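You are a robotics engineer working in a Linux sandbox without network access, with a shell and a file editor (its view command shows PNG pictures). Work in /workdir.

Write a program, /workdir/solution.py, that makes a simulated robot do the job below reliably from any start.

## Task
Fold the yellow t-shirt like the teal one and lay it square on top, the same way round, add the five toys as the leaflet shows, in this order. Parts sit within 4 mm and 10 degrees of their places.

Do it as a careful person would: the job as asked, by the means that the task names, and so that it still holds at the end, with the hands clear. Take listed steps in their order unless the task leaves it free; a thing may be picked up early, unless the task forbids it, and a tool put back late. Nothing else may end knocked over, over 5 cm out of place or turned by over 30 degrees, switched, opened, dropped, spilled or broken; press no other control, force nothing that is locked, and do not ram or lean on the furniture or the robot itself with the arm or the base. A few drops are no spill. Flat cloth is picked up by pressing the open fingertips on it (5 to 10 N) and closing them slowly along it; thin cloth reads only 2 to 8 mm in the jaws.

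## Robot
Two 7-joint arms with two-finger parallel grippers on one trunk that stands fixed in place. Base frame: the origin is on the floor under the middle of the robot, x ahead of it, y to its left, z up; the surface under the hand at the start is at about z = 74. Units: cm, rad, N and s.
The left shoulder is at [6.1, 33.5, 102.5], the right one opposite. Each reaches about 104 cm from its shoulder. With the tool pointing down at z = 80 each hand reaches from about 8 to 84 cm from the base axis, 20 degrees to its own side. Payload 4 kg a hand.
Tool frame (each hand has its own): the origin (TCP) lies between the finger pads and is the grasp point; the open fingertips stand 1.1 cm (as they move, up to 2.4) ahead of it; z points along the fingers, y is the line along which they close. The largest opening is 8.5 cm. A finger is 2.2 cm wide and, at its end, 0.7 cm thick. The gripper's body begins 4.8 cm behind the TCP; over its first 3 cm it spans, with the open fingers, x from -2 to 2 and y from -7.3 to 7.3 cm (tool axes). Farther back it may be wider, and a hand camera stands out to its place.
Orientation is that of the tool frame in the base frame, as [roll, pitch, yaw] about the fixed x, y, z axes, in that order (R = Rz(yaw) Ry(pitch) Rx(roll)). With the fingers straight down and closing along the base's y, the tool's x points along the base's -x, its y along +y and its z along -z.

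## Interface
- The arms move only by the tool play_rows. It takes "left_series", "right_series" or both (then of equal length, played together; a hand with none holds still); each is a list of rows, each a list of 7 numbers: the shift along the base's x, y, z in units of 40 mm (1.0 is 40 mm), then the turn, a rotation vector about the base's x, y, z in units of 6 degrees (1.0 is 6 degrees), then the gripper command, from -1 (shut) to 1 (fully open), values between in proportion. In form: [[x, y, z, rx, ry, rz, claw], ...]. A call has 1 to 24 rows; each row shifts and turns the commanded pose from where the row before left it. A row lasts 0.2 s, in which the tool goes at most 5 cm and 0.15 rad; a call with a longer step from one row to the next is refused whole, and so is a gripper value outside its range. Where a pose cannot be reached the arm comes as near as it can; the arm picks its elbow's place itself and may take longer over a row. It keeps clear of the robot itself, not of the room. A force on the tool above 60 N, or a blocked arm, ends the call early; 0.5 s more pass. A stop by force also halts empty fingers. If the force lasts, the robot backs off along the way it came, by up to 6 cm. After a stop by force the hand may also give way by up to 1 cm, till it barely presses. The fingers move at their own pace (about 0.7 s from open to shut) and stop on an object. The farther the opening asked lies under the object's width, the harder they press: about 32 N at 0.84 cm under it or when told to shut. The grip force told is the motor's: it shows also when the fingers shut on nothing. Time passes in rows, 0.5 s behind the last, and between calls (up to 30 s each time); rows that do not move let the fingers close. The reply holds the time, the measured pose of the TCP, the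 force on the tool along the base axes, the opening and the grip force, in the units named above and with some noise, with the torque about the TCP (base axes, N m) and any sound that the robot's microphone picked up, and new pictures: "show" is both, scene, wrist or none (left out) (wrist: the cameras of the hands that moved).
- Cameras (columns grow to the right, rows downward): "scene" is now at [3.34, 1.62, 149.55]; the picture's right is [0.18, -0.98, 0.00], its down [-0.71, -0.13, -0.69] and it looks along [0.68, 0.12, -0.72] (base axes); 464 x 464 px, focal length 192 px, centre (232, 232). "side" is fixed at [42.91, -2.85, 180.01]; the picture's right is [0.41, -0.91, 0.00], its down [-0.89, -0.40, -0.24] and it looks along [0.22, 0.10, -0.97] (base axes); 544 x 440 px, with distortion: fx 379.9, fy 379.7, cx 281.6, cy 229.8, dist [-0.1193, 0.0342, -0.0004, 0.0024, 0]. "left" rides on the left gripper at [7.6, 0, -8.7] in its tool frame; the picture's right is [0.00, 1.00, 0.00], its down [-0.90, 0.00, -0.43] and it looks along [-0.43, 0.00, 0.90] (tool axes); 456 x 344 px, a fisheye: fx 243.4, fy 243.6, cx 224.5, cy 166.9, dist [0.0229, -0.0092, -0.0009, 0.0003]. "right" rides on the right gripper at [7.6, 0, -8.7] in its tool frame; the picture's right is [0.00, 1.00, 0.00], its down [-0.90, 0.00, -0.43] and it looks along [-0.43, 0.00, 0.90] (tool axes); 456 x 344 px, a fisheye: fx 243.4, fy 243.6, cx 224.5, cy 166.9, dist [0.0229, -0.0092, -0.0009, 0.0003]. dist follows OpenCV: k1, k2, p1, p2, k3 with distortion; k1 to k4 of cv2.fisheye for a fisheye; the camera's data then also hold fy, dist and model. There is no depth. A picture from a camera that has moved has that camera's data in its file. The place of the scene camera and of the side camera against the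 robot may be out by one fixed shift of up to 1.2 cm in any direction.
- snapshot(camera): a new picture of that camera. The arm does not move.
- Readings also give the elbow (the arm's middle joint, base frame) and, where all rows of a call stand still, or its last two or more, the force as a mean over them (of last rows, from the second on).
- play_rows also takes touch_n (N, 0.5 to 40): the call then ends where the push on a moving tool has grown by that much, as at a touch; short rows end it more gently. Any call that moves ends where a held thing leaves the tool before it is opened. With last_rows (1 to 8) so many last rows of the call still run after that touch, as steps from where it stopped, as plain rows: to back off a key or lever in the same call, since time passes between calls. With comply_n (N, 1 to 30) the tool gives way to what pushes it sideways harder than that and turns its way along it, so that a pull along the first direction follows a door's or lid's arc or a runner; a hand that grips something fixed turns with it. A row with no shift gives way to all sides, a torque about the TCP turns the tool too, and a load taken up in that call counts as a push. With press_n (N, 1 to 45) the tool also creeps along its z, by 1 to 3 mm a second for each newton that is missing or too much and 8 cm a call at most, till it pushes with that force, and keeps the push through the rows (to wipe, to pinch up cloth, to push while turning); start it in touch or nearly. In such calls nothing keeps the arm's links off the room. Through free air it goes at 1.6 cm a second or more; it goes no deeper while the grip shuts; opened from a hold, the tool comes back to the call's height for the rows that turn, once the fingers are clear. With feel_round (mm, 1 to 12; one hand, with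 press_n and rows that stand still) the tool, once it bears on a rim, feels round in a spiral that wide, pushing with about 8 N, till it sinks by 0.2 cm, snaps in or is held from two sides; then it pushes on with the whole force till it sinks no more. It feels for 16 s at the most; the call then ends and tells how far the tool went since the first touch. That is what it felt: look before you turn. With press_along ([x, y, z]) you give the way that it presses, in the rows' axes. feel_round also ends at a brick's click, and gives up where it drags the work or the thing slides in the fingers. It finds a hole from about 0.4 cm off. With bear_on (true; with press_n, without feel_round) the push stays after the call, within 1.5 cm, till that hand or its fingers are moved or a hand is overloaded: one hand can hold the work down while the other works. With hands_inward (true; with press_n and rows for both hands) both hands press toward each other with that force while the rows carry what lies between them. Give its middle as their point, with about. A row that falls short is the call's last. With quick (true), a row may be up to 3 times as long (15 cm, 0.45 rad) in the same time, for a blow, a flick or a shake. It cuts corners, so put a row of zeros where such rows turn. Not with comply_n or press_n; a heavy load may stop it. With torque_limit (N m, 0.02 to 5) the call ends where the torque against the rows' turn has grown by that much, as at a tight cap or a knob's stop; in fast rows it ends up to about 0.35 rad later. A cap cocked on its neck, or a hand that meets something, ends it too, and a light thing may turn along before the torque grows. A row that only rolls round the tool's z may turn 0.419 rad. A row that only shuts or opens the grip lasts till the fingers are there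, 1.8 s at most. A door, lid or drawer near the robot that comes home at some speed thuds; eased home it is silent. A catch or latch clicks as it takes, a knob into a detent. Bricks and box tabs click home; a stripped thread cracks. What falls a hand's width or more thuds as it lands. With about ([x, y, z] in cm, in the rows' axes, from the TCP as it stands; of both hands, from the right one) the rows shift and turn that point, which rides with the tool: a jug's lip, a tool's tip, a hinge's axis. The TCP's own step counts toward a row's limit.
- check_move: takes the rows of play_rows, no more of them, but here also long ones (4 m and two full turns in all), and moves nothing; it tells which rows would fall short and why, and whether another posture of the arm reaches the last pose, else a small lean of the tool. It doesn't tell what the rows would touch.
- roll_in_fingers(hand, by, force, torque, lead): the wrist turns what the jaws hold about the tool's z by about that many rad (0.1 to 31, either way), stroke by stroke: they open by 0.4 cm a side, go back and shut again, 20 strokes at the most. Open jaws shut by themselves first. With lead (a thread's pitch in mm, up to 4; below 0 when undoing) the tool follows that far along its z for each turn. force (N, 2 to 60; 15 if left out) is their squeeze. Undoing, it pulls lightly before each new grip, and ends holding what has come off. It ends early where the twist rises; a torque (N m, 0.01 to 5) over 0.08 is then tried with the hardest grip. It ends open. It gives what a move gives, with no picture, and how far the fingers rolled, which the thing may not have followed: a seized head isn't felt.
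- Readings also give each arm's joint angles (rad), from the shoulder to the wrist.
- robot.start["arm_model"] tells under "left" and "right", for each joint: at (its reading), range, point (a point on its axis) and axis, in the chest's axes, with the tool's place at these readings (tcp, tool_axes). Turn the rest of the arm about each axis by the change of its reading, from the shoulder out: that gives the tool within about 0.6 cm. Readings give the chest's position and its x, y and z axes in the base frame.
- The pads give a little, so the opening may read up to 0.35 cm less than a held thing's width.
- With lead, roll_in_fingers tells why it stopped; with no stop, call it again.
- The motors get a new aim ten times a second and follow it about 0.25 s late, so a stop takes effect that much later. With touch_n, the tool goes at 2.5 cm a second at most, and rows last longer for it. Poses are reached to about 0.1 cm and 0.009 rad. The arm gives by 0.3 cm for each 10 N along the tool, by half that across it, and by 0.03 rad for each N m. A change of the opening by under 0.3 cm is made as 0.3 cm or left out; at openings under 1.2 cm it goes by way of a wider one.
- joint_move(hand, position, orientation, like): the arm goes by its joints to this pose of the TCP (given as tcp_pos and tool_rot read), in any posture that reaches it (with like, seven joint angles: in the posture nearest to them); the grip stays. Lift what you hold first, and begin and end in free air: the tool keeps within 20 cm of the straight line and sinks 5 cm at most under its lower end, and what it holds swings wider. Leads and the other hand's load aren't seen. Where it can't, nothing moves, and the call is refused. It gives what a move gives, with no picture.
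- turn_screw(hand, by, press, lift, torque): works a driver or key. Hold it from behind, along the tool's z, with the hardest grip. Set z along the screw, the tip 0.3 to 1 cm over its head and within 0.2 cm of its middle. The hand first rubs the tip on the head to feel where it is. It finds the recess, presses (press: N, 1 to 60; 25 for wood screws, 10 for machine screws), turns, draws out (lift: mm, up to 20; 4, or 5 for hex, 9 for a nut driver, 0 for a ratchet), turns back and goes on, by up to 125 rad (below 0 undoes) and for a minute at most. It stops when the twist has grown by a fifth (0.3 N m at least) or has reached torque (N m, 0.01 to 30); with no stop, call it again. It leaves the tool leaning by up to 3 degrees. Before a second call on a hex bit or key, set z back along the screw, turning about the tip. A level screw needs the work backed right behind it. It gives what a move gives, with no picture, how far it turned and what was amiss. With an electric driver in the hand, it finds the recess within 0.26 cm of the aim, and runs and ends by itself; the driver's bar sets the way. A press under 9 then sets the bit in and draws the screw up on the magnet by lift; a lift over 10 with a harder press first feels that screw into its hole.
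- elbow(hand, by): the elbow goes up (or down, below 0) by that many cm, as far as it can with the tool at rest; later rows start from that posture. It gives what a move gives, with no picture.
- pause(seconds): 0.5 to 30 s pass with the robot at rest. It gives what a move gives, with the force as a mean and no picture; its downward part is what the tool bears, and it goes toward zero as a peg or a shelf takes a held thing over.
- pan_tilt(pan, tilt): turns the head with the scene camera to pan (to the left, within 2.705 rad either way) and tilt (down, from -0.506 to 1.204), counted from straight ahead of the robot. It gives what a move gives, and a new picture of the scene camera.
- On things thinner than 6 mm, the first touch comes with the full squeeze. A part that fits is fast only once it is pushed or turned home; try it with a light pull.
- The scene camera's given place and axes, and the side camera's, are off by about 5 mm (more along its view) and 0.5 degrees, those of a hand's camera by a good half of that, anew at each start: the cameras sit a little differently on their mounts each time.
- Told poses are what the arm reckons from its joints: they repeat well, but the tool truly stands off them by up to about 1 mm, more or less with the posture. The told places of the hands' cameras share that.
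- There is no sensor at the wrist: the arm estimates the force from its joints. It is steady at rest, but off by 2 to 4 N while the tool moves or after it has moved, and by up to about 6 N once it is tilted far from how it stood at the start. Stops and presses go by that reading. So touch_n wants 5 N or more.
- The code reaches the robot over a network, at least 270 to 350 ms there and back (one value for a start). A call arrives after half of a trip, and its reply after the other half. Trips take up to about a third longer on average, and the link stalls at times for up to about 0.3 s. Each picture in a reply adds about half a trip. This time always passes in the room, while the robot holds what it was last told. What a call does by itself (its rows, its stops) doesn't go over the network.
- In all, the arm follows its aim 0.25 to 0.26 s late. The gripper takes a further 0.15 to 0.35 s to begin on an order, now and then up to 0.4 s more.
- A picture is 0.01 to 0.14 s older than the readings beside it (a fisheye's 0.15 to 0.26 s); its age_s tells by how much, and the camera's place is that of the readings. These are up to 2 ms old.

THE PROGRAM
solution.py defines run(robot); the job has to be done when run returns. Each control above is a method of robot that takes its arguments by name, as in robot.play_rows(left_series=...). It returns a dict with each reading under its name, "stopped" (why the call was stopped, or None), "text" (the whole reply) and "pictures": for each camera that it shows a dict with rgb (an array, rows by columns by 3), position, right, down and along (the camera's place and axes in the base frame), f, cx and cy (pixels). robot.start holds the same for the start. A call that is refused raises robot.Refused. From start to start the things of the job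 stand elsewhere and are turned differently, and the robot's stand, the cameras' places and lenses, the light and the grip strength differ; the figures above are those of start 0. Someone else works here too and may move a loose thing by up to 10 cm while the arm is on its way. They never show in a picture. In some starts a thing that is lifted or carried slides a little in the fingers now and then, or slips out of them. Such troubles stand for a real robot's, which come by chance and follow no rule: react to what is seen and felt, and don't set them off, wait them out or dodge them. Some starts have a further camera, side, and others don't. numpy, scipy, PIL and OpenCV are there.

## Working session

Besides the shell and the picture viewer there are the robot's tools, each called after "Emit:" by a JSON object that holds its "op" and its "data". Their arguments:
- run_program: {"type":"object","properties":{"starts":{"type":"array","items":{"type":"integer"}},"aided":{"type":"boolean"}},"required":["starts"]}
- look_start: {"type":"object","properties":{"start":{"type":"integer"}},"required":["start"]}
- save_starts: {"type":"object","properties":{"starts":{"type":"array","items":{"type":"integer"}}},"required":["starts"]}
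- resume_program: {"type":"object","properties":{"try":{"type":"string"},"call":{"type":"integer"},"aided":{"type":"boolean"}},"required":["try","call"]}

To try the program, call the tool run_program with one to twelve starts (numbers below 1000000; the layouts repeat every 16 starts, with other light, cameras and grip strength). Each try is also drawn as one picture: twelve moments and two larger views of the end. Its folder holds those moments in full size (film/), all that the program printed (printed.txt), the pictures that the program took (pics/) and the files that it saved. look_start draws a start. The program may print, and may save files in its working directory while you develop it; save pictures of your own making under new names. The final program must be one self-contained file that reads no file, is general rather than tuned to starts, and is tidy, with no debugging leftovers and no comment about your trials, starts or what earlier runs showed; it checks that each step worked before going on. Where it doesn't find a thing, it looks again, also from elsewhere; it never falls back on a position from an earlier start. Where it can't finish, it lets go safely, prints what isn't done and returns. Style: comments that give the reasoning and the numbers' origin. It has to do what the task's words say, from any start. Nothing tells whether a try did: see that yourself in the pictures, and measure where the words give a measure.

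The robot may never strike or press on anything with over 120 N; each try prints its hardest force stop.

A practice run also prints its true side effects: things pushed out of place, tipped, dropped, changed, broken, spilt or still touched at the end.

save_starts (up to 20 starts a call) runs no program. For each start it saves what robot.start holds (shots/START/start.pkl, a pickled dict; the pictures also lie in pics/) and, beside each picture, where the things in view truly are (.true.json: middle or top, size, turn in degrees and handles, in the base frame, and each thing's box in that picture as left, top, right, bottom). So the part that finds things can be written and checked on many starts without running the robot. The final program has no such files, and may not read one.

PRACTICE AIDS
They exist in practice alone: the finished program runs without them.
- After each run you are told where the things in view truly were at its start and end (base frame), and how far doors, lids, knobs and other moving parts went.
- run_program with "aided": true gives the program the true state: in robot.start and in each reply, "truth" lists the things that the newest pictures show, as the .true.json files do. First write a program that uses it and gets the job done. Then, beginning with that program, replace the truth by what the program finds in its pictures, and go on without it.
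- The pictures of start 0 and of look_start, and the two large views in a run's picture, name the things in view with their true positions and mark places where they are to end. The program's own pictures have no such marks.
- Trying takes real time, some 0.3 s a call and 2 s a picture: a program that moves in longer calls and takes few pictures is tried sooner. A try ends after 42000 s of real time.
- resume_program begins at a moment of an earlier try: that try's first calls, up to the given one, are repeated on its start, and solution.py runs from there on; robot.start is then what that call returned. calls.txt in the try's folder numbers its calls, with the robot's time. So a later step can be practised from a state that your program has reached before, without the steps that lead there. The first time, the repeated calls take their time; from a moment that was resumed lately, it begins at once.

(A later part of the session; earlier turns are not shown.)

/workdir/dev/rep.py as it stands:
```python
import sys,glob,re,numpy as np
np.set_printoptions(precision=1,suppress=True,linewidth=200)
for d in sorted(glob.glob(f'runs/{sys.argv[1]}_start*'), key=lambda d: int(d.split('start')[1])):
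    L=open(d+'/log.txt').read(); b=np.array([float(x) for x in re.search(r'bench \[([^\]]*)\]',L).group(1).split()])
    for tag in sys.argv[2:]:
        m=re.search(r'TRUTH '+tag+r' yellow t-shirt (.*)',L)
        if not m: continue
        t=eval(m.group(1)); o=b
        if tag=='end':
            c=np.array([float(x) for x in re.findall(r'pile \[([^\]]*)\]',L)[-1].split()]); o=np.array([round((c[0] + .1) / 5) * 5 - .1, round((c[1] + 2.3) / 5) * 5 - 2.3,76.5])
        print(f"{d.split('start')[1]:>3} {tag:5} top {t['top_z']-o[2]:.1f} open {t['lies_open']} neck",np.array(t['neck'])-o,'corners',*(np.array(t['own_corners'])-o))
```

Emit:
{"op": "run_program", "data": {"starts": [112,113,114,115,117,119,120,123,124,125,126,127], "aided": true}}

```text
start 112: the program ran to its end; ended at 450 s after 221 calls; force stops 0; side effects: none; picture: runs/017_start112/film.png
truly, at the start (base frame, cm): yellow t-shirt middle [77.9, 41.2, 74.2], its own corners (two of the hem, then the upper outer ends) [[54.2, 25.4, 74.2], [55.4, 58.7, 74.2], [90.2, 66.0, 74.3], [88.5, 15.6, 74.3]], the middle of its top edge [98.1, 40.5, 74.2], 100% lying open; bubble bottle middle [62.8, -26.8, 78.6], turned 46.0 degrees; kaleidoscope middle [76.6, -32.7, 79.2], turned 96.0 degrees; dough tub middle [51.0, -34.8, 77.3], turned 103.0 degrees; sidewalk chalk middle [72.3, -27.2, 78.5], turned -17.0 degrees; bead tube middle [64.9, -35.9, 77.9], turned -39.0 degrees; folded teal t-shirt middle [64.9, -2.3, 75.4], turned -90.0 degrees; gift tray middle [65.0, -5.5, 75.8], turned -90.0 degrees
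truly, at the end (base frame, cm): yellow t-shirt middle [63.7, -1.6, 78.0], its own corners (two of the hem, then the upper outer ends) [[71.0, -1.5, 78.0], [72.8, -5.4, 77.9], [68.0, 0.9, 79.0], [70.9, -5.6, 79.1]], the middle of its top edge [74.7, -1.9, 76.6], 27% lying open; bubble bottle middle [53.8, -17.7, 79.0], turned 46.0 degrees; kaleidoscope middle [59.5, -17.9, 79.6], turned 96.0 degrees; dough tub middle [64.9, -17.8, 77.7], turned 102.0 degrees; sidewalk chalk middle [70.6, -17.7, 78.9], turned -17.0 degrees; bead tube middle [76.2, -17.7, 78.3], turned -39.0 degrees; gift tray middle [65.0, -5.5, 75.8], turned -90.0 degrees; folded teal t-shirt middle [64.9, -2.3, 75.4], turned -90.0 degrees; gift tray leaflet middle [97.6, -9.5, 87.3], turned -102.0 degrees
The yellow shirt lies folded on the teal one, and the five toys are in their holes.

start 113: the program ran to its end; ended at 488 s after 249 calls; force stops 0; side effects: none; picture: runs/017_start113/film.png
truly, at the start (base frame, cm): yellow t-shirt middle [68.3, 42.2, 74.2], its own corners (two of the hem, then the upper outer ends) [[48.4, 21.8, 74.2], [42.6, 54.6, 74.2], [75.2, 69.1, 74.3], [84.0, 19.4, 74.3]], the middle of its top edge [88.3, 45.8, 74.2], 100% lying open; bubble bottle middle [49.7, -26.0, 78.6], turned -110.0 degrees; kaleidoscope middle [56.4, -28.3, 79.2], turned 142.0 degrees; dough tub middle [55.9, -39.9, 77.3], turned -31.0 degrees; sidewalk chalk middle [44.0, -27.5, 78.5], turned -125.0 degrees; bead tube middle [39.0, -38.1, 77.9], turned -78.0 degrees; folded teal t-shirt middle [54.9, -2.3, 75.4], turned -90.0 degrees; gift tray middle [55.0, -5.5, 75.8], turned -90.0 degrees
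truly, at the end (base frame, cm): yellow t-shirt middle [53.6, -2.1, 77.9], its own corners (two of the hem, then the upper outer ends) [[59.8, 0.7, 77.8], [63.5, -5.7, 77.2], [58.0, -1.0, 78.5], [59.5, -7.2, 79.0]], the middle of its top edge [64.9, -2.3, 76.6], 28% lying open; bubble bottle middle [43.8, -17.9, 79.0], turned -110.0 degrees; kaleidoscope middle [49.4, -17.8, 79.6], turned 141.0 degrees; dough tub middle [55.0, -17.8, 77.7], turned -27.0 degrees; sidewalk chalk middle [60.6, -17.7, 78.9], turned -125.0 degrees; bead tube middle [66.3, -17.8, 78.3], turned -78.0 degrees; gift tray middle [55.0, -5.5, 75.8], turned -90.0 degrees; folded teal t-shirt middle [54.9, -2.3, 75.4], turned -90.0 degrees; gift tray leaflet middle [87.0, -12.2, 87.3], turned -101.0 degrees
The yellow shirt lies folded on the teal one, and the five toys are in their holes.

start 114: the program ran to its end; ended at 446 s after 221 calls; force stops 0; side effects: none; picture: runs/017_start114/film.png
truly, at the start (base frame, cm): yellow t-shirt middle [70.1, 43.5, 74.2], its own corners (two of the hem, then the upper outer ends) [[45.9, 28.3, 74.2], [48.0, 61.5, 74.2], [83.1, 68.0, 74.3], [80.0, 17.6, 74.3]], the middle of its top edge [90.3, 42.2, 74.2], 100% lying open; bubble bottle middle [67.3, -29.6, 78.6], turned 159.0 degrees; kaleidoscope middle [72.1, -36.3, 79.2], turned 60.0 degrees; dough tub middle [47.2, -28.9, 77.3], turned 53.0 degrees; sidewalk chalk middle [64.6, -41.2, 78.5], turned 164.0 degrees; bead tube middle [45.0, -38.3, 77.9], turned -122.0 degrees; folded teal t-shirt middle [59.9, -2.3, 75.4], turned -90.0 degrees; gift tray middle [60.0, -5.5, 75.8], turned -90.0 degrees
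truly, at the end (base frame, cm): yellow t-shirt middle [59.4, -2.6, 77.9], its own corners (two of the hem, then the upper outer ends) [[65.2, 2.7, 77.4], [65.8, -7.7, 77.4], [67.5, -0.4, 76.6], [67.9, 0.9, 76.7]], the middle of its top edge [71.7, -5.7, 76.2], 32% lying open; bubble bottle middle [48.8, -17.7, 79.0], turned 158.0 degrees; kaleidoscope middle [54.3, -17.8, 79.6], turned 60.0 degrees; dough tub middle [60.0, -17.8, 77.7], turned 53.0 degrees; sidewalk chalk middle [65.6, -17.8, 78.9], turned 164.0 degrees; bead tube middle [71.3, -17.8, 78.3], turned -122.0 degrees; gift tray middle [60.0, -5.5, 75.8], turned -90.0 degrees; folded teal t-shirt middle [59.9, -2.3, 75.4], turned -90.0 degrees; gift tray leaflet middle [90.9, -13.1, 87.3], turned -76.0 degrees
The yellow shirt is on the teal one, but not neatly: its size is off by 3.5 cm; its collar is off the middle by 3.6 cm; a part sticks out by 1.6 cm
The yellow shirt lies folded on the teal one, and the five toys are in their holes.

start 115: the program ran to its end; ended at 449 s after 221 calls; force stops 0; side effects: none; picture: runs/017_start115/film.png
truly, at the start (base frame, cm): yellow t-shirt middle [67.3, 39.9, 74.2], its own corners (two of the hem, then the upper outer ends) [[45.5, 21.4, 74.2], [42.9, 54.6, 74.2], [76.8, 65.9, 74.3], [80.7, 15.6, 74.3]], the middle of its top edge [87.5, 41.4, 74.2], 100% lying open; bubble bottle middle [60.3, -37.1, 78.6], turned 83.0 degrees; kaleidoscope middle [53.8, -25.4, 79.2], turned -126.0 degrees; dough tub middle [47.9, -36.4, 77.3], turned -126.0 degrees; sidewalk chalk middle [60.3, -25.9, 78.5], turned -13.0 degrees; bead tube middle [43.6, -27.6, 77.9], turned -107.0 degrees; folded teal t-shirt middle [54.9, -2.3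, 75.4], turned -90.0 degrees; gift tray middle [55.0, -5.5, 75.8], turned -90.0 degrees; smoke stack middle [74.0, -64.5, 75.5], turned -90.0 degrees; engine boiler middle [67.0, -71.8, 76.7], turned -84.0 degrees
truly, at the end (base frame, cm): yellow t-shirt middle [53.4, -2.6, 77.9], its own corners (two of the hem, then the upper outer ends) [[59.6, -0.9, 77.0], [61.8, -7.6, 76.6], [58.1, 1.5, 78.4], [60.4, -7.4, 78.2]], the middle of its top edge [65.4, -2.7, 76.6], 27% lying open; bubble bottle middle [43.7, -17.8, 79.0], turned 83.0 degrees; kaleidoscope middle [49.4, -17.9, 79.6], turned -126.0 degrees; dough tub middle [55.1, -17.8, 77.7], turned -125.0 degrees; sidewalk chalk middle [60.6, -17.7, 78.9], turned -13.0 degrees; bead tube middle [66.1, -17.7, 78.3], turned -107.0 degrees; gift tray middle [55.0, -5.5, 75.8], turned -90.0 degrees; folded teal t-shirt middle [54.9, -2.3, 75.4], turned -90.0 degrees; gift tray leaflet middle [92.8, -10.5, 87.3], turned -88.0 degrees
The yellow shirt lies folded on the teal one, and the five toys are in their holes.

start 117: the program ran to its end; ended at 457 s after 233 calls; force stops 0; side effects: none; picture: runs/017_start117/film.png
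truly, at the start (base frame, cm): yellow t-shirt middle [72.8, 36.1, 74.2], its own corners (two of the hem, then the upper outer ends) [[50.2, 18.8, 74.2], [49.1, 52.0, 74.2], [83.5, 61.7, 74.3], [85.1, 11.3, 74.3]], the middle of its top edge [93.1, 36.8, 74.2], 100% lying open; bubble bottle middle [75.5, -45.8, 78.6], turned 70.0 degrees; kaleidoscope middle [46.2, -46.8, 79.2], turned 7.0 degrees; dough tub middle [58.5, -46.2, 77.3], turned 87.0 degrees; sidewalk chalk middle [54.5, -39.2, 78.5], turned -77.0 degrees; bead tube middle [73.0, -38.0, 77.9], turned 54.0 degrees; folded teal t-shirt middle [59.9, -12.3, 75.4], turned -90.0 degrees; gift tray middle [60.0, -15.5, 75.8], turned -90.0 degrees; smoke stack middle [79.0, -74.5, 75.5], turned -90.0 degrees; engine boiler middle [72.0, -81.8, 76.7], turned -84.0 degrees
truly, at the end (base frame, cm): yellow t-shirt middle [59.1, -12.1, 77.9], its own corners (two of the hem, then the upper outer ends) [[66.0, -11.3, 78.4], [68.0, -13.1, 77.1], [62.9, -8.7, 78.9], [65.5, -17.6, 78.5]], the middle of its top edge [70.5, -12.5, 76.6], 27% lying open; bubble bottle middle [48.9, -28.0, 79.0], turned 116.0 degrees; kaleidoscope middle [54.6, -27.9, 79.6], turned 7.0 degrees; dough tub middle [60.1, -28.0, 77.7], turned 86.0 degrees; sidewalk chalk middle [65.6, -27.9, 78.9], turned -77.0 degrees; bead tube middle [71.2, -27.9, 78.3], turned 54.0 degrees; gift tray middle [60.0, -15.6, 75.8], turned -90.0 degrees; folded teal t-shirt middle [59.9, -12.4, 75.4], turned -90.0 degrees; gift tray leaflet middle [90.3, -21.0, 87.3], turned -92.0 degrees
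The yellow shirt lies folded on the teal one, and the five toys are in their holes.

start 119: the program ran to its end; ended at 495 s after 244 calls; force stops 0; side effects: none; picture: runs/017_start119/film.png
truly, at the start (base frame, cm): yellow t-shirt middle [67.6, 33.2, 74.2], its own corners (two of the hem, then the upper outer ends) [[45.0, 15.9, 74.2], [44.0, 49.2, 74.2], [78.3, 58.8, 74.3], [79.8, 8.3, 74.3]], the middle of its top edge [87.9, 33.8, 74.2], 100% lying open; bubble bottle middle [54.6, -42.5, 78.6], turned 127.0 degrees; kaleidoscope middle [58.3, -35.6, 79.2], turned 28.0 degrees; dough tub middle [60.9, -50.2, 77.3], turned -94.0 degrees; sidewalk chalk middle [44.6, -46.5, 78.5], turned -154.0 degrees; bead tube middle [77.0, -47.9, 77.9], turned -77.0 degrees; folded teal t-shirt middle [59.9, -12.3, 75.4], turned -90.0 degrees; gift tray middle [60.0, -15.5, 75.8], turned -90.0 degrees
truly, at the end (base frame, cm): yellow t-shirt middle [59.0, -12.2, 77.9], its own corners (two of the hem, then the upper outer ends) [[66.4, -9.5, 78.9], [68.9, -14.2, 77.2], [62.9, -8.8, 78.8], [64.4, -17.3, 78.6]], the middle of its top edge [69.6, -13.6, 76.8], 27% lying open; bubble bottle middle [48.9, -27.9, 79.0], turned 128.0 degrees; kaleidoscope middle [54.5, -27.8, 79.6], turned 28.0 degrees; dough tub middle [60.1, -27.8, 77.7], turned -94.0 degrees; sidewalk chalk middle [65.7, -27.7, 78.9], turned -151.0 degrees; bead tube middle [71.4, -27.8, 78.3], turned -62.0 degrees; gift tray middle [60.0, -15.5, 75.8], turned -90.0 degrees; folded teal t-shirt middle [59.9, -12.3, 75.4], turned -90.0 degrees; gift tray leaflet middle [97.1, -17.3, 87.3], turned -89.0 degrees
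The yellow shirt lies folded on the teal one, and the five toys are in their holes.

start 120: the program ran to its end; ended at 429 s after 221 calls; force stops 0; side effects: none; picture: runs/017_start120/film.png
truly, at the start (base frame, cm): yellow t-shirt middle [66.7, 29.1, 74.2], its own corners (two of the hem, then the upper outer ends) [[42.9, 13.4, 74.2], [44.3, 46.7, 74.2], [79.2, 53.8, 74.3], [77.1, 3.4, 74.3]], the middle of its top edge [87.0, 28.3, 74.2], 100% lying open; bubble bottle middle [53.3, -46.8, 78.6], turned 110.0 degrees; kaleidoscope middle [63.5, -40.4, 79.2], turned -35.0 degrees; dough tub middle [65.3, -48.2, 77.3], turned 132.0 degrees; sidewalk chalk middle [65.1, -34.8, 78.5], turned 180.0 degrees; bead tube middle [46.2, -48.8, 77.9], turned 55.0 degrees; folded teal t-shirt middle [59.9, -12.3, 75.4], turned -90.0 degrees; gift tray middle [60.0, -15.5, 75.8], turned -90.0 degrees
truly, at the end (base frame, cm): yellow t-shirt middle [58.7, -11.9, 77.9], its own corners (two of the hem, then the upper outer ends) [[66.4, -9.1, 77.2], [68.8, -15.6, 77.2], [61.7, -7.9, 77.4], [63.8, -17.7, 78.8]], the middle of its top edge [70.0, -12.4, 76.6], 27% lying open; bubble bottle middle [48.8, -27.8, 79.0], turned 110.0 degrees; kaleidoscope middle [54.4, -27.7, 79.6], turned -35.0 degrees; dough tub middle [60.2, -27.7, 77.7], turned 133.0 degrees; sidewalk chalk middle [65.6, -27.8, 78.9], turned 179.0 degrees; bead tube middle [71.3, -27.7, 78.3], turned 55.0 degrees; gift tray middle [60.0, -15.5, 75.8], turned -90.0 degrees; folded teal t-shirt middle [59.9, -12.3, 75.4], turned -90.0 degrees; gift tray leaflet middle [93.2, -23.7, 87.3], turned -86.0 degrees
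The yellow shirt lies folded on the teal one, and the five toys are in their holes.

start 123: the program ran to its end; ended at 495 s after 244 calls; force stops 0; side effects: none; picture: runs/017_start123/film.png
truly, at the start (base frame, cm): yellow t-shirt middle [75.4, 28.4, 74.2], its own corners (two of the hem, then the upper outer ends) [[51.4, 13.0, 74.2], [53.1, 46.2, 74.2], [88.2, 53.0, 74.3], [85.6, 2.6, 74.3]], the middle of its top edge [95.7, 27.3, 74.2], 100% lying open; bubble bottle middle [51.1, -45.7, 78.6], turned -57.0 degrees; kaleidoscope middle [71.0, -46.6, 79.2], turned 56.0 degrees; dough tub middle [60.4, -43.6, 77.3], turned -53.0 degrees; sidewalk chalk middle [50.8, -52.1, 78.5], turned -1.0 degrees; bead tube middle [67.7, -55.6, 77.9], turned 83.0 degrees; gift tray middle [65.0, -20.5, 75.8], turned -90.0 degrees; folded teal t-shirt middle [64.9, -17.3, 75.4], turned -90.0 degrees
truly, at the end (base frame, cm): yellow t-shirt middle [63.7, -17.0, 78.0], its own corners (two of the hem, then the upper outer ends) [[67.7, -18.7, 78.8], [70.3, -24.9, 78.1], [66.5, -14.8, 77.4], [72.3, -20.2, 78.1]], the middle of its top edge [75.0, -18.6, 76.6], 28% lying open; bubble bottle middle [53.8, -32.8, 79.0], turned -57.0 degrees; kaleidoscope middle [59.4, -32.8, 79.6], turned 56.0 degrees; dough tub middle [65.1, -32.8, 77.7], turned -53.0 degrees; sidewalk chalk middle [70.7, -32.7, 78.9], turned 0.0 degrees; bead tube middle [76.3, -32.7, 78.3], turned 83.0 degrees; gift tray middle [65.0, -20.5, 75.8], turned -90.0 degrees; folded teal t-shirt middle [64.9, -17.3, 75.4], turned -90.0 degrees; gift tray leaflet middle [97.3, -28.3, 87.3], turned -74.0 degrees
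The yellow shirt is on the teal one, but not neatly: a part sticks out by 1.6 cm
The yellow shirt lies folded on the teal one, and the five toys are in their holes.

start 124: the program ran to its end; ended at 445 s after 222 calls; force stops 0; side effects: none; picture: runs/017_start124/film.png
truly, at the start (base frame, cm): yellow t-shirt middle [56.4, 43.8, 74.2], its own corners (two of the hem, then the upper outer ends) [[32.2, 28.7, 74.2], [34.4, 61.9, 74.2], [69.5, 68.2, 74.3], [66.2, 17.8, 74.3]], the middle of its top edge [76.6, 42.4, 74.2], 100% lying open; bubble bottle middle [36.9, -30.4, 78.6], turned 52.0 degrees; kaleidoscope middle [43.7, -30.7, 79.2], turned -13.0 degrees; dough tub middle [63.3, -26.4, 77.3], turned -156.0 degrees; sidewalk chalk middle [59.1, -33.3, 78.5], turned 97.0 degrees; bead tube middle [53.4, -26.1, 77.9], turned -117.0 degrees; folded teal t-shirt middle [49.9, -2.3, 75.4], turned -90.0 degrees; gift tray middle [50.0, -5.5, 75.8], turned -90.0 degrees; smoke stack middle [69.0, -64.5, 75.5], turned -90.0 degrees
truly, at the end (base frame, cm): yellow t-shirt middle [48.2, -2.1, 78.0], its own corners (two of the hem, then the upper outer ends) [[56.1, 0.2, 78.1], [59.9, -7.0, 77.2], [51.9, -2.2, 76.9], [55.7, -5.2, 78.2]], the middle of its top edge [59.1, -3.6, 77.4], 26% lying open; bubble bottle middle [38.8, -17.8, 79.0], turned 51.0 degrees; kaleidoscope middle [44.3, -17.8, 79.6], turned -13.0 degrees; dough tub middle [50.0, -17.7, 77.7], turned -155.0 degrees; sidewalk chalk middle [55.6, -17.8, 78.9], turned 97.0 degrees; bead tube middle [61.1, -17.9, 78.3], turned -117.0 degrees; gift tray middle [50.0, -5.5, 75.8], turned -90.0 degrees; folded teal t-shirt middle [49.9, -2.3, 75.4], turned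 -90.0 degrees; gift tray leaflet middle [83.8, -14.6, 87.3], turned -102.0 degrees
The yellow shirt lies folded on the teal one, and the five toys are in their holes.

start 125: the program ran to its end; ended at 471 s after 227 calls; force stops 0; side effects: none; picture: runs/017_start125/film.png
truly, at the start (base frame, cm): yellow t-shirt middle [59.9, 46.6, 74.2], its own corners (two of the hem, then the upper outer ends) [[37.0, 29.6, 74.2], [36.5, 62.9, 74.2], [71.0, 72.0, 74.3], [71.7, 21.6, 74.3]], the middle of its top edge [80.2, 46.9, 74.2], 100% lying open; bubble bottle middle [72.1, -35.1, 78.6], turned -16.0 degrees; kaleidoscope middle [52.8, -26.3, 79.2], turned -175.0 degrees; dough tub middle [38.7, -28.2, 77.3], turned -15.0 degrees; sidewalk chalk middle [35.4, -34.0, 78.5], turned 68.0 degrees; bead tube middle [59.8, -30.8, 77.9], turned 9.0 degrees; folded teal t-shirt middle [49.9, 2.7, 75.4], turned -90.0 degrees; gift tray middle [50.0, -0.5, 75.8], turned -90.0 degrees
truly, at the end (base frame, cm): yellow t-shirt middle [48.8, 2.9, 78.2], its own corners (two of the hem, then the upper outer ends) [[55.7, 4.0, 77.5], [56.7, -1.5, 79.2], [52.4, 6.6, 78.0], [55.7, -2.9, 78.2]], the middle of its top edge [59.6, 1.5, 77.8], 26% lying open; bubble bottle middle [38.8, -12.7, 79.0], turned -31.0 degrees; kaleidoscope middle [44.4, -12.7, 79.6], turned -175.0 degrees; dough tub middle [50.1, -12.8, 77.7], turned -30.0 degrees; sidewalk chalk middle [55.7, -12.8, 78.9], turned 98.0 degrees; bead tube middle [61.2, -12.9, 78.3], turned 9.0 degrees; gift tray middle [50.0, -0.5, 75.8], turned -90.0 degrees; folded teal t-shirt middle [49.9, 2.7, 75.4], turned -90.0 degrees; gift tray leaflet middle [82.0, -7.7, 87.3], turned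 -108.0 degrees
The yellow shirt lies folded on the teal one, and the five toys are in their holes.

start 126: the program ran to its end; ended at 464 s after 225 calls; force stops 0; side effects: none; picture: runs/017_start126/film.png
truly, at the start (base frame, cm): yellow t-shirt middle [58.8, 33.3, 74.2], its own corners (two of the hem, then the upper outer ends) [[38.1, 13.7, 74.2], [33.6, 46.6, 74.2], [66.7, 59.9, 74.3], [73.6, 9.9, 74.3]], the middle of its top edge [78.9, 36.1, 74.2], 100% lying open; bubble bottle middle [58.5, -50.2, 78.6], turned -57.0 degrees; kaleidoscope middle [61.1, -36.0, 79.2], turned -2.0 degrees; dough tub middle [41.4, -36.5, 77.3], turned 140.0 degrees; sidewalk chalk middle [34.9, -37.6, 78.5], turned 15.0 degrees; bead tube middle [50.1, -44.8, 77.9], turned 120.0 degrees; folded teal t-shirt middle [49.9, -12.3, 75.4], turned -90.0 degrees; gift tray middle [50.0, -15.5, 75.8], turned -90.0 degrees; gift tray leaflet middle [82.6, -24.2, 87.3], turned -99.0 degrees
truly, at the end (base frame, cm): yellow t-shirt middle [48.9, -12.7, 78.0], its own corners (two of the hem, then the upper outer ends) [[55.9, -11.0, 77.7], [58.3, -16.7, 77.9], [53.4, -11.9, 78.0], [56.3, -16.6, 79.2]], the middle of its top edge [60.0, -13.3, 76.6], 27% lying open; bubble bottle middle [38.8, -27.9, 79.0], turned -57.0 degrees; kaleidoscope middle [44.4, -27.8, 79.6], turned -1.0 degrees; dough tub middle [50.1, -27.9, 77.7], turned 126.0 degrees; sidewalk chalk middle [55.5, -27.7, 78.9], turned 0.0 degrees; bead tube middle [61.2, -27.8, 78.3], turned 120.0 degrees; gift tray middle [50.0, -15.5, 75.8], turned -90.0 degrees; folded teal t-shirt middle [49.9, -12.3, 75.4], turned -90.0 degrees; gift tray leaflet middle [82.6, -24.2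, 87.3], turned -99.0 degrees
The yellow shirt lies folded on the teal one, and the five toys are in their holes.

start 127: the program ran to its end; ended at 456 s after 221 calls; force stops 0; side effects: none; picture: runs/017_start127/film.png
truly, at the start (base frame, cm): yellow t-shirt middle [64.4, 29.7, 74.2], its own corners (two of the hem, then the upper outer ends) [[43.2, 10.6, 74.2], [39.6, 43.7, 74.2], [73.1, 56.0, 74.3], [78.5, 5.9, 74.3]], the middle of its top edge [84.6, 31.9, 74.2], 100% lying open; bubble bottle middle [48.7, -44.6, 78.6], turned 177.0 degrees; kaleidoscope middle [68.2, -49.3, 79.2], turned 10.0 degrees; dough tub middle [41.5, -48.0, 77.3], turned 76.0 degrees; sidewalk chalk middle [71.7, -43.6, 78.5], turned 67.0 degrees; bead tube middle [57.5, -47.8, 77.9], turned -150.0 degrees; gift tray middle [55.0, -20.5, 75.8], turned -90.0 degrees; folded teal t-shirt middle [54.9, -17.3, 75.4], turned -90.0 degrees
truly, at the end (base frame, cm): yellow t-shirt middle [53.7, -16.9, 78.2], its own corners (two of the hem, then the upper outer ends) [[59.4, -15.6, 79.0], [61.6, -22.4, 78.6], [56.8, -14.6, 79.5], [61.5, -22.2, 78.3]], the middle of its top edge [64.9, -17.0, 76.6], 27% lying open; bubble bottle middle [43.8, -32.9, 79.0], turned 176.0 degrees; kaleidoscope middle [49.4, -32.9, 79.6], turned 10.0 degrees; dough tub middle [55.2, -32.8, 77.7], turned 77.0 degrees; sidewalk chalk middle [60.6, -32.8, 78.9], turned 7.0 degrees; bead tube middle [66.3, -32.9, 78.3], turned -150.0 degrees; gift tray middle [55.0, -20.5, 75.8], turned -90.0 degrees; folded teal t-shirt middle [54.9, -17.3, 75.4], turned -90.0 degrees; gift tray leaflet middle [88.1, -30.3, 87.3], turned -82.0 degrees
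The yellow shirt lies folded on the teal one, and the five toys are in their holes.
```

```bash
cd /workdir; python3 dev/stage.py 017 end_right pile 6; python3 dev/stage.py 017 flip_left table 6; python3 dev/stage.py 017 tuck_left table 12; python3 dev/rep.py 017 end; for d in runs/017_start*; do echo "== $d"; grep "^flipped\|^strip\|^shut\|^packet\|^heading\|^shift" $d/log.txt | sed -E 's/t=[0-9.]+ real=[0-9]+ //; s/\[[0-9. -]+\] ([0-9.]+) [0-9.]+ r \[[0-9. -]+\] ([0-9.]+) [0-9.]+/\1 \2/; s/\{.*//' | tr '\n' '|' | tr -s ' '; echo; done
```

```text
112 end   top 3.7 open 0.26 neck [9.8 0.4 0.1] corners [6.1 0.8 1.5] [ 7.9 -3.1  1.4] [3.1 3.2 2.5] [ 6.  -3.3  2.6]
113 end   top 4.1 open 0.28 neck [10.   0.   0.1] corners [4.9 3.  1.3] [ 8.6 -3.4  0.7] [3.1 1.3 2. ] [ 4.6 -4.9  2.5]
114 end   top 4.1 open 0.32 neck [11.8 -3.4 -0.3] corners [5.3 5.  0.9] [ 5.9 -5.4  0.9] [7.6 1.9 0.1] [8.  3.2 0.2]
115 end   top 3.7 open 0.27 neck [10.5 -0.4  0.1] corners [4.7 1.4 0.5] [ 6.9 -5.3  0.1] [3.2 3.8 1.9] [ 5.5 -5.1  1.7]
117 end   top 3.7 open 0.27 neck [10.6 -0.1  0.1] corners [6.1 1.2 1.9] [ 8.  -0.7  0.6] [3.  3.8 2.4] [ 5.6 -5.1  2. ]
119 end   top 3.8 open 0.27 neck [ 9.7 -1.3  0.3] corners [6.5 2.8 2.4] [ 9.  -1.9  0.7] [2.9 3.5 2.3] [ 4.4 -5.   2.1]
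120 end   top 3.5 open 0.27 neck [10.1 -0.1  0.1] corners [6.4 3.2 0.7] [ 8.9 -3.3  0.7] [1.8 4.4 0.9] [ 3.9 -5.4  2.3]
123 end   top 4.1 open 0.28 neck [10.1 -1.3  0.1] corners [ 2.8 -1.4  2.3] [ 5.4 -7.6  1.6] [1.6 2.5 0.9] [ 7.3 -2.9  1.6]
124 end   top 4.3 open 0.26 neck [ 9.2 -1.3  0.9] corners [6.1 2.5 1.6] [10.  -4.7  0.7] [2.  0.1 0.4] [ 5.8 -2.9  1.7]
125 end   top 4.6 open 0.26 neck [ 9.7 -1.2  1.3] corners [5.8 1.3 1. ] [ 6.8 -4.2  2.7] [2.5 3.9 1.5] [ 5.8 -5.6  1.7]
126 end   top 3.7 open 0.27 neck [10.2 -1.   0.1] corners [6.  1.3 1.2] [ 8.4 -4.3  1.4] [3.5 0.4 1.5] [ 6.4 -4.3  2.7]
127 end   top 4.4 open 0.27 neck [10.   0.3  0.1] corners [4.5 1.7 2.5] [ 6.7 -5.1  2.1] [1.9 2.7 3. ] [ 6.6 -4.9  1.8]
== runs/017_start112
shut l 0.49 0.3|flipped True [40.16 6. ] -0.6 0.35 [-0.32 -2.17]|shift 0.35 -0.53|heading 15 slack 1.74|shut l 0.34 0.61|strip True [39.86 5.4 ] off -0.31 yaw 0.22 width [16.66 16.6 16.8 16.8 16.8 16.6 16.66]|shut l 0.84 0.84|packet True [-0.25 0.75 0.15 -0.65] |
== runs/017_start113
shut l 0.31 0.56|flipped True [39.9 7. ] -0.47 0.63 [ 0.02 -2.11]|shift 0.15 -0.96|heading 15 slack 2.14|shut l 0.43 0.28|strip True [39.27 6.8 ] off 0.27 yaw -1.28 width [16.6 16.4 16.4 16.4 16.27 16.4 16.73]|shut l 0.78 0.78|packet True [-0.45 0.75 -0.25 0.75] |
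== runs/017_start114
shut l 0.48 0.56|flipped True [37.5 9.2] -0.0 -0.5 [-0.62 -1.18]|shift 3.0 0.75|heading 15 slack 5.0|shut l 0.56 0.48|strip True [38. 9.6] off -0.12 yaw 2.0 width [16.4 16.4 17.6 18. 17.8 18. 18. ]|shut l 0.59 1.45|packet True [0.95 1.35 0.15 2.15] |
== runs/017_start115
shut l 0.29 0.65|flipped True [40. 7.8] -0.4 -0.05 [ 1.2 -0.91]|shift 0.45 0.08|heading 15 slack 2.1|shut l 0.52 0.29|strip True [39.97 7.2 ] off -0.2 yaw -0.59 width [16.4 16.6 16.4 16.2 16.2 16.17 16.4 ]|shut l 0.81 0.73|packet True [-0.05 -0.45 0.55 0.95] |
== runs/017_start117
shut l 0.36 0.4|flipped True [40.27 7.2 ] 0.05 0.15 [ 0.56 -1.77]|shift 0.58 -0.23|heading 15 slack 2.28|shut l 0.36 0.28|strip True [40.52 7.2 ] off -0.02 yaw -0.09 width [15.32 16. 16.2 16. 16.2 16.4 16.8 ]|shut l 0.8 0.76|packet True [ 0.15 -0.25 -0.05 -0.65] |
== runs/017_start119
shut l 0.32 0.61|flipped True [40.28 8.2 ] -0.0 -0.5 [-1.25 -1.43]|shift 0.57 0.75|heading 15 slack 2.22|shut l 0.32 0.29|strip True [40.2 7.6] off -0.29 yaw 1.58 width [17.2 17. 16.8 16.8 16.4 16.4 16.6]|shut l 0.87 0.84|packet True [-0.65 -0.05 -0.45 -0.25] |
== runs/017_start120
shut l 0.35 0.43|flipped True [40.94 7.8 ] 0.2 -0.5 [-0.47 -1.1 ]|shift 0.71 0.75|heading 15 slack 1.76|shut l 0.43 0.49|strip True [40.96 7.6 ] off -0.08 yaw 1.05 width [16.8 17. 17. 16.6 16.6 16.4 16.2]|shut l 0.75 0.67|packet True [-0.05 0.15 -0.05 -0.45] |
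== runs/017_start123
shut l 0.48 0.24|shut l 0.48 0.51|flipped True [38.93 6.4 ] -1.0 -0.5 [-1.06 -2.44]|shift -0.21 0.75|heading 15 slack 2.57|shut l 0.41 0.27|strip True [37.39 5.8 ] off -0.55 yaw 1.16 width [16.2 16.8 16.8 17. 16.8 16.6 16.8]|shut l 0.85 0.65|packet True [ 0.35 -0.25 0.35 1.15] |
== runs/017_start124
shut l 0.38 0.32|flipped True [40.79 7.4 ] -1.07 0.63 [-0.7 -2.07]|shift -0.34 -0.96|heading 25 slack 0.64|shut l 0.45 0.29|strip True [40.02 7. ] off -0.35 yaw 0.95 width [17.6 17.2 16.62 16.2 16.4 16.8 17.2 ]|shut l 0.8 0.83|packet True [-1.45 0.15 0.35 -0.25] |
== runs/017_start125
shut l 0.27 0.32|flipped True [39.2 7.8] -1.2 -0.29 [-0.96 -1.61]|shift 0.55 0.44|heading 25 slack 2.1|shut l 0.53 0.27|strip True [38.64 7.6 ] off -0.16 yaw 1.35 width [16.2 16.4 16. 16.2 16. 16.4 16.4]|shut l 0.88 0.59|packet True [-0.85 -0.85 -0.05 -0.45] |
== runs/017_start126
shut l 0.43 0.47|flipped True [40.35 7.8 ] -0.4 0.0 [-0.25 -1.17]|shift 0.4 -0.0|heading 15 slack 1.75|shut l 0.56 0.4|strip True [39.82 7.8 ] off -0.04 yaw 0.29 width [17. 17. 16.8 16.6 16.4 16.4 16.8]|shut l 0.87 0.84|packet True [-0.25 -0.25 -0.45 0.55] |
== runs/017_start127
shut l 0.55 0.55|flipped True [39.59 6.4 ] -0.6 1.03 [-0.61 -1.81]|shift 0.25 -1.55|heading 15 slack 2.31|shut l 0.65 0.31|strip True [38.82 6.4 ] off 0.45 yaw -1.41 width [16.2 16.4 16.4 16.6 16.6 16.8 17. ]|shut l 2.11 1.37|packet True [-0.25 -0.05 -0.05 0.55] |
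```

View /workdir/view/end_right.png

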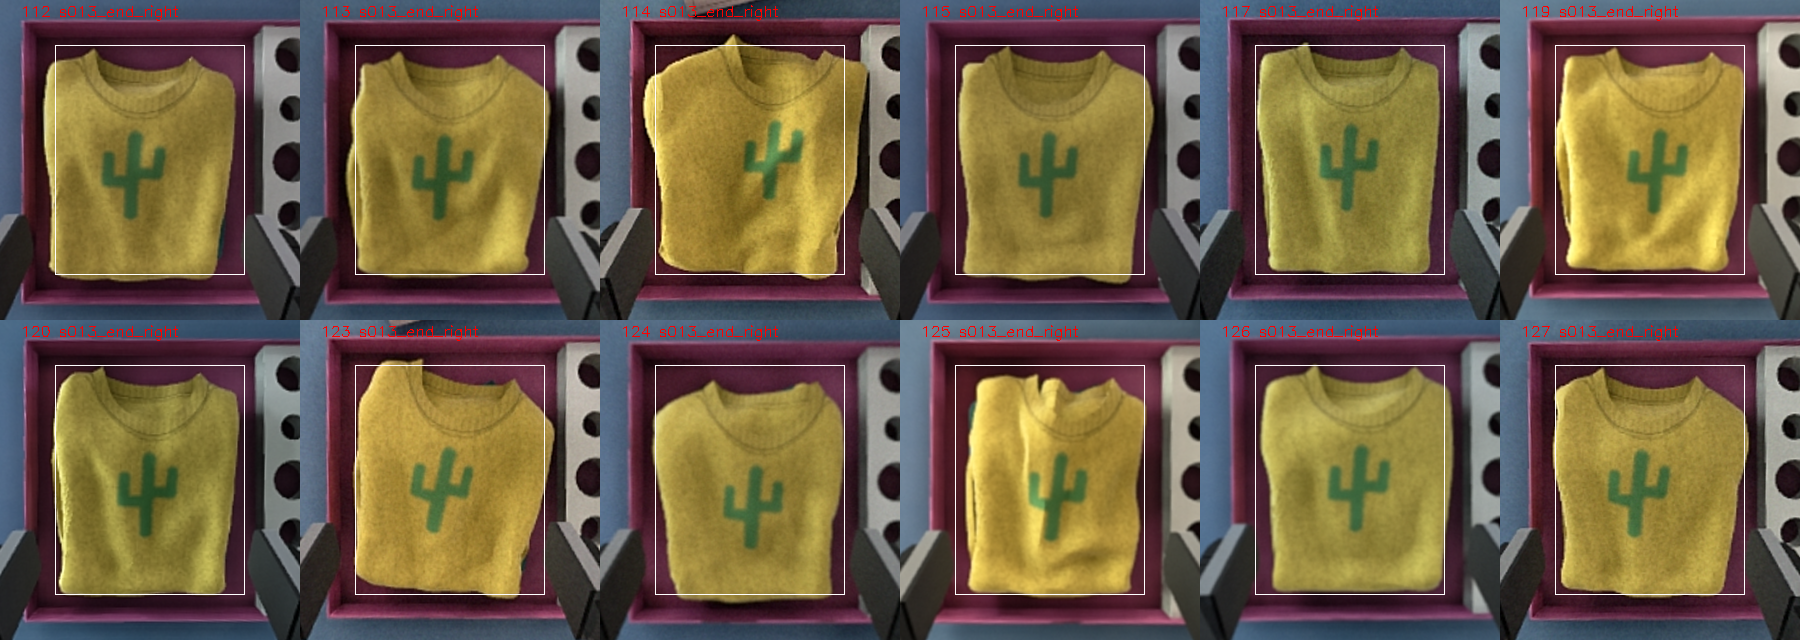

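View /workdir/view/flip_left.png

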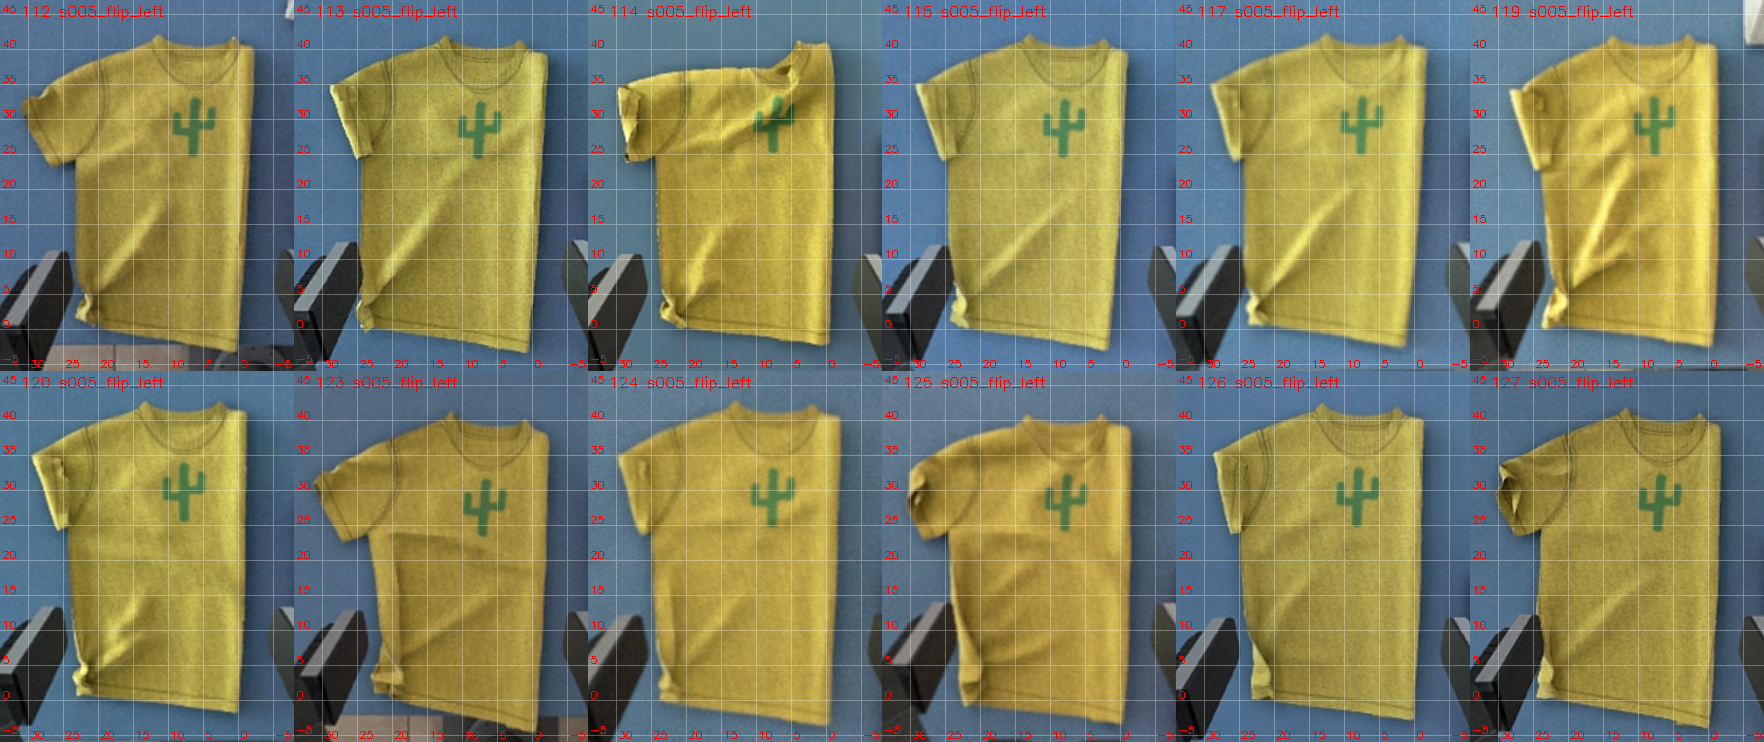

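View /workdir/view/tuck_left.png

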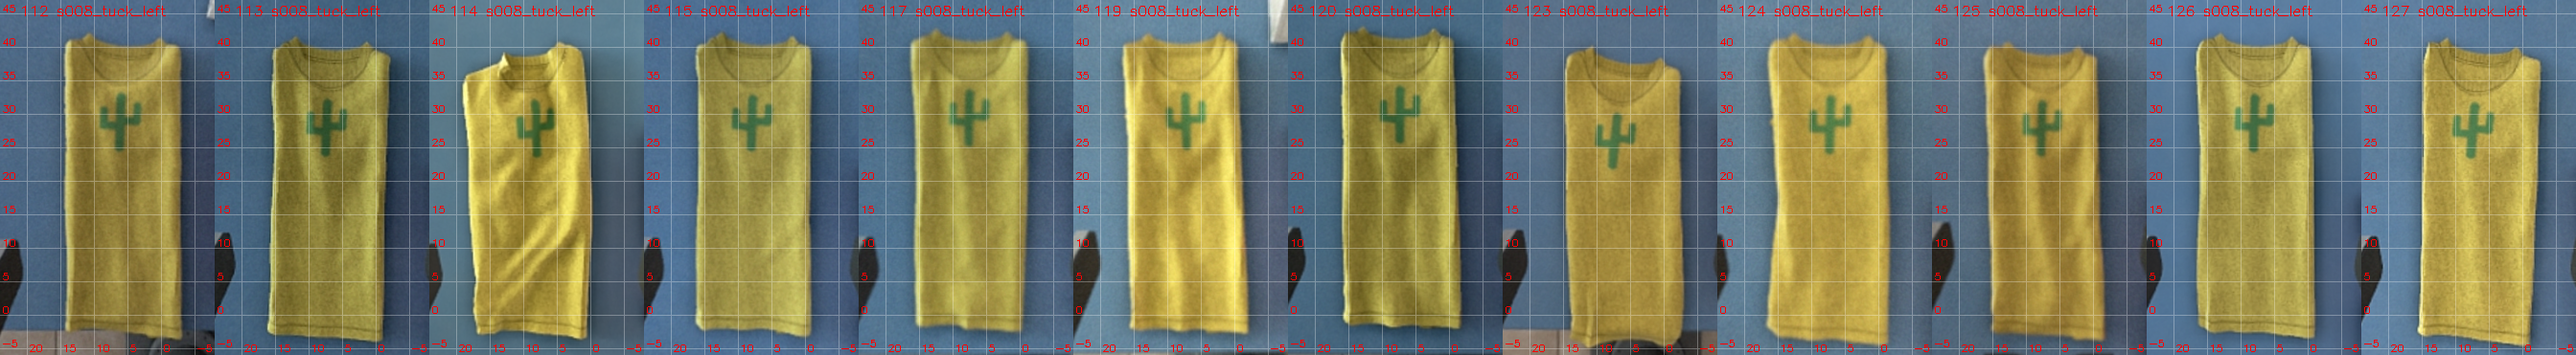

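```bash
cd /workdir; grep "^pitch" runs/017_start*/log.txt | tr '\n' ' '; echo; python3 dev/stage.py 017 over_scene 150,130,350,330 6; ls runs/017_start125/film runs/017_start125/pics | head -40; python3 dev/rep.py 017 flip tuck
```

```text
runs/017_start112/log.txt:pitch 40 runs/017_start113/log.txt:pitch 20 runs/017_start114/log.txt:pitch 35 runs/017_start115/log.txt:pitch 20 runs/017_start117/log.txt:pitch 35 runs/017_start119/log.txt:pitch 30 runs/017_start120/log.txt:pitch 30 runs/017_start123/log.txt:pitch 40 runs/017_start124/log.txt:pitch 10 runs/017_start125/log.txt:pitch 10 runs/017_start126/log.txt:pitch 10 runs/017_start127/log.txt:pitch 25 
runs/017_start125/film:
00_0s.png
01_31s.png
02_53s.png
03_79s.png
04_114s.png
05_143s.png
06_171s.png
07_201s.png
08_256s.png
09_326s.png
10_383s.png
11_471s.png

runs/017_start125/pics:
000_left.json
000_left.png
000_right.json
000_right.png
000_scene.json
000_scene.png
000_side.json
000_side.png
007_right.json
007_right.png
011_left.json
011_left.png
017_left.json
017_left.png
018_right.json
018_right.png
032_left.json
032_left.png
040_left.json
040_left.png
041_right.json
041_right.png
055_left.json
055_left.png
059_right.json
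112 flip  top 3.2 open 0.72 neck [40.8  6.2  0.2] corners [ 1.1 20.6  1.5] [-2.1  7.8  0.2] [32.8 14.6  0.1] [32.6 29.9  2.1]
112 tuck  top 2.3 open 0.48 neck [40.6  5.8  0.2] corners [-0.3  5.6  0.2] [-3.1  2.2  0.1] [30.8 13.   0.1] [33.9 -0.1  1.1]
113 flip  top 3.3 open 0.73 neck [40.4  7.2  0.2] corners [ 0.6 23.2  3.2] [-2.9  6.5  0.2] [32.4 13.4  0.1] [34.7 25.9  1.1]
113 tuck  top 2.1 open 0.5 neck [39.9  6.8  0.2] corners [-1.8  8.3  0.2] [-3.5  4.9  0.3] [30.7 13.6  0.1] [32.3  0.4  0.7]
114 flip  top 3.0 open 0.66 neck [37.5  8.3  0.3] corners [ 1.2 20.7  1.6] [-1.2  6.4  0.2] [33.5 14.9  0.1] [33.7 26.8  1.5]
114 tuck  top 2.8 open 0.49 neck [39.4  7.1  0.4] corners [ 1.  14.4  0.1] [-1.9  8.1  0.2] [30.8 16.3  0.1] [31.8  9.4  0.5]
115 flip  top 3.1 open 0.71 neck [41.   7.7  0.2] corners [ 0.6 21.3  1.7] [-2.   8.3  0.2] [32.7 15.   0.1] [34.7 25.9  1.1]
115 tuck  top 2.4 open 0.5 neck [41.   7.3  0.2] corners [-0.4  8.4  0.2] [-2.8  4.1  0.3] [31.2 14.8  0.1] [33.9  1.4  0.7]
117 flip  top 3.0 open 0.71 neck [40.9  7.1  0.2] corners [ 1.3 21.4  2. ] [-1.5  8.5  0.2] [33.2 14.2  0.1] [34.3 25.8  1.2]
117 tuck  top 2.2 open 0.48 neck [41.4  7.1  0.2] corners [0.4 7.4 0.5] [-1.8  6.9  0.2] [31.8 14.4  0.1] [34.   1.2  0.7]
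119 flip  top 3.2 open 0.69 neck [40.6  8.1  0.2] corners [ 0.9 20.6  1. ] [-2.1  6.3  0.2] [32.2 14.1  0.1] [33.  24.1  1.5]
119 tuck  top 2.6 open 0.5 neck [40.6  7.4  0.2] corners [-1.2  9.6  0.2] [-3.   4.6  0.2] [30.7 15.9  0.2] [32.2  2.1  0.5]
120 flip  top 2.8 open 0.71 neck [41.4  7.9  0.2] corners [ 1.3 20.5  1.7] [-1.1  7.1  0.2] [33.5 14.6  0.1] [34.2 25.9  1.2]
120 tuck  top 2.5 open 0.49 neck [41.5  7.6  0.2] corners [-0.3  8.8  0.2] [-2.   4.2  0.2] [31.6 15.4  0.3] [33.4  1.3  1.1]
123 flip  top 3.5 open 0.73 neck [39.6  6.8  0.2] corners [ 1.3 18.7  1.5] [-4.3  3.8 -0.1] [29.8 13.8  0.1] [31.8 30.3  2.2]
123 tuck  top 2.4 open 0.5 neck [38.1  6.3  0.2] corners [-1.4  3.7  0.2] [-4.3  0.9 -2. ] [26.4 12.7  0.1] [32.   0.5  0.8]
124 flip  top 2.9 open 0.72 neck [40.5  7.4  0.2] corners [ 0.5 20.5  1.7] [-2.8  5.8  0.2] [32.3 13.9  0.1] [33.7 26.   1.3]
124 tuck  top 3.2 open 0.47 neck [39.8  7.1  0.2] corners [-1.5  9.9  0.1] [-3.8  4.9  0.2] [29.5 15.2  0.1] [32.7  0.9  0.6]
125 flip  top 2.6 open 0.75 neck [39.5  8.2  0.2] corners [ 1.4 18.7  0.6] [-3.7  4.2  0.2] [30.6 13.9  0.1] [31.7 28.3  1.5]
125 tuck  top 2.4 open 0.48 neck [38.9  7.9  0.2] corners [-1.2  5.9  0.4] [-4.4  3.   0.2] [28.6 15.4  0.1] [32.9  1.6  0.7]
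126 flip  top 2.7 open 0.72 neck [40.9  7.6  0.2] corners [ 0.9 19.8  1.9] [-2.4  5.8  0.2] [32.2 14.1  0.1] [34.  24.4  1.3]
126 tuck  top 2.3 open 0.49 neck [40.5  7.5  0.2] corners [-1.1  9.2  0.2] [-3.   4.6  0.2] [30.  15.   0.1] [33.6  1.6  1.3]
127 flip  top 2.9 open 0.74 neck [40.5  6.9  0.2] corners [ 1.1 21.5  1.4] [-3.4  4.8  0.2] [30.7 14.7  0.1] [32.8 28.8  2.3]
127 tuck  top 2.4 open 0.5 neck [39.9  6.6  0.2] corners [-0.6  6.8  0.2] [-3.7  3.8  0.2] [29.7 12.5  0.1] [32.8 -0.1  0.8]
```

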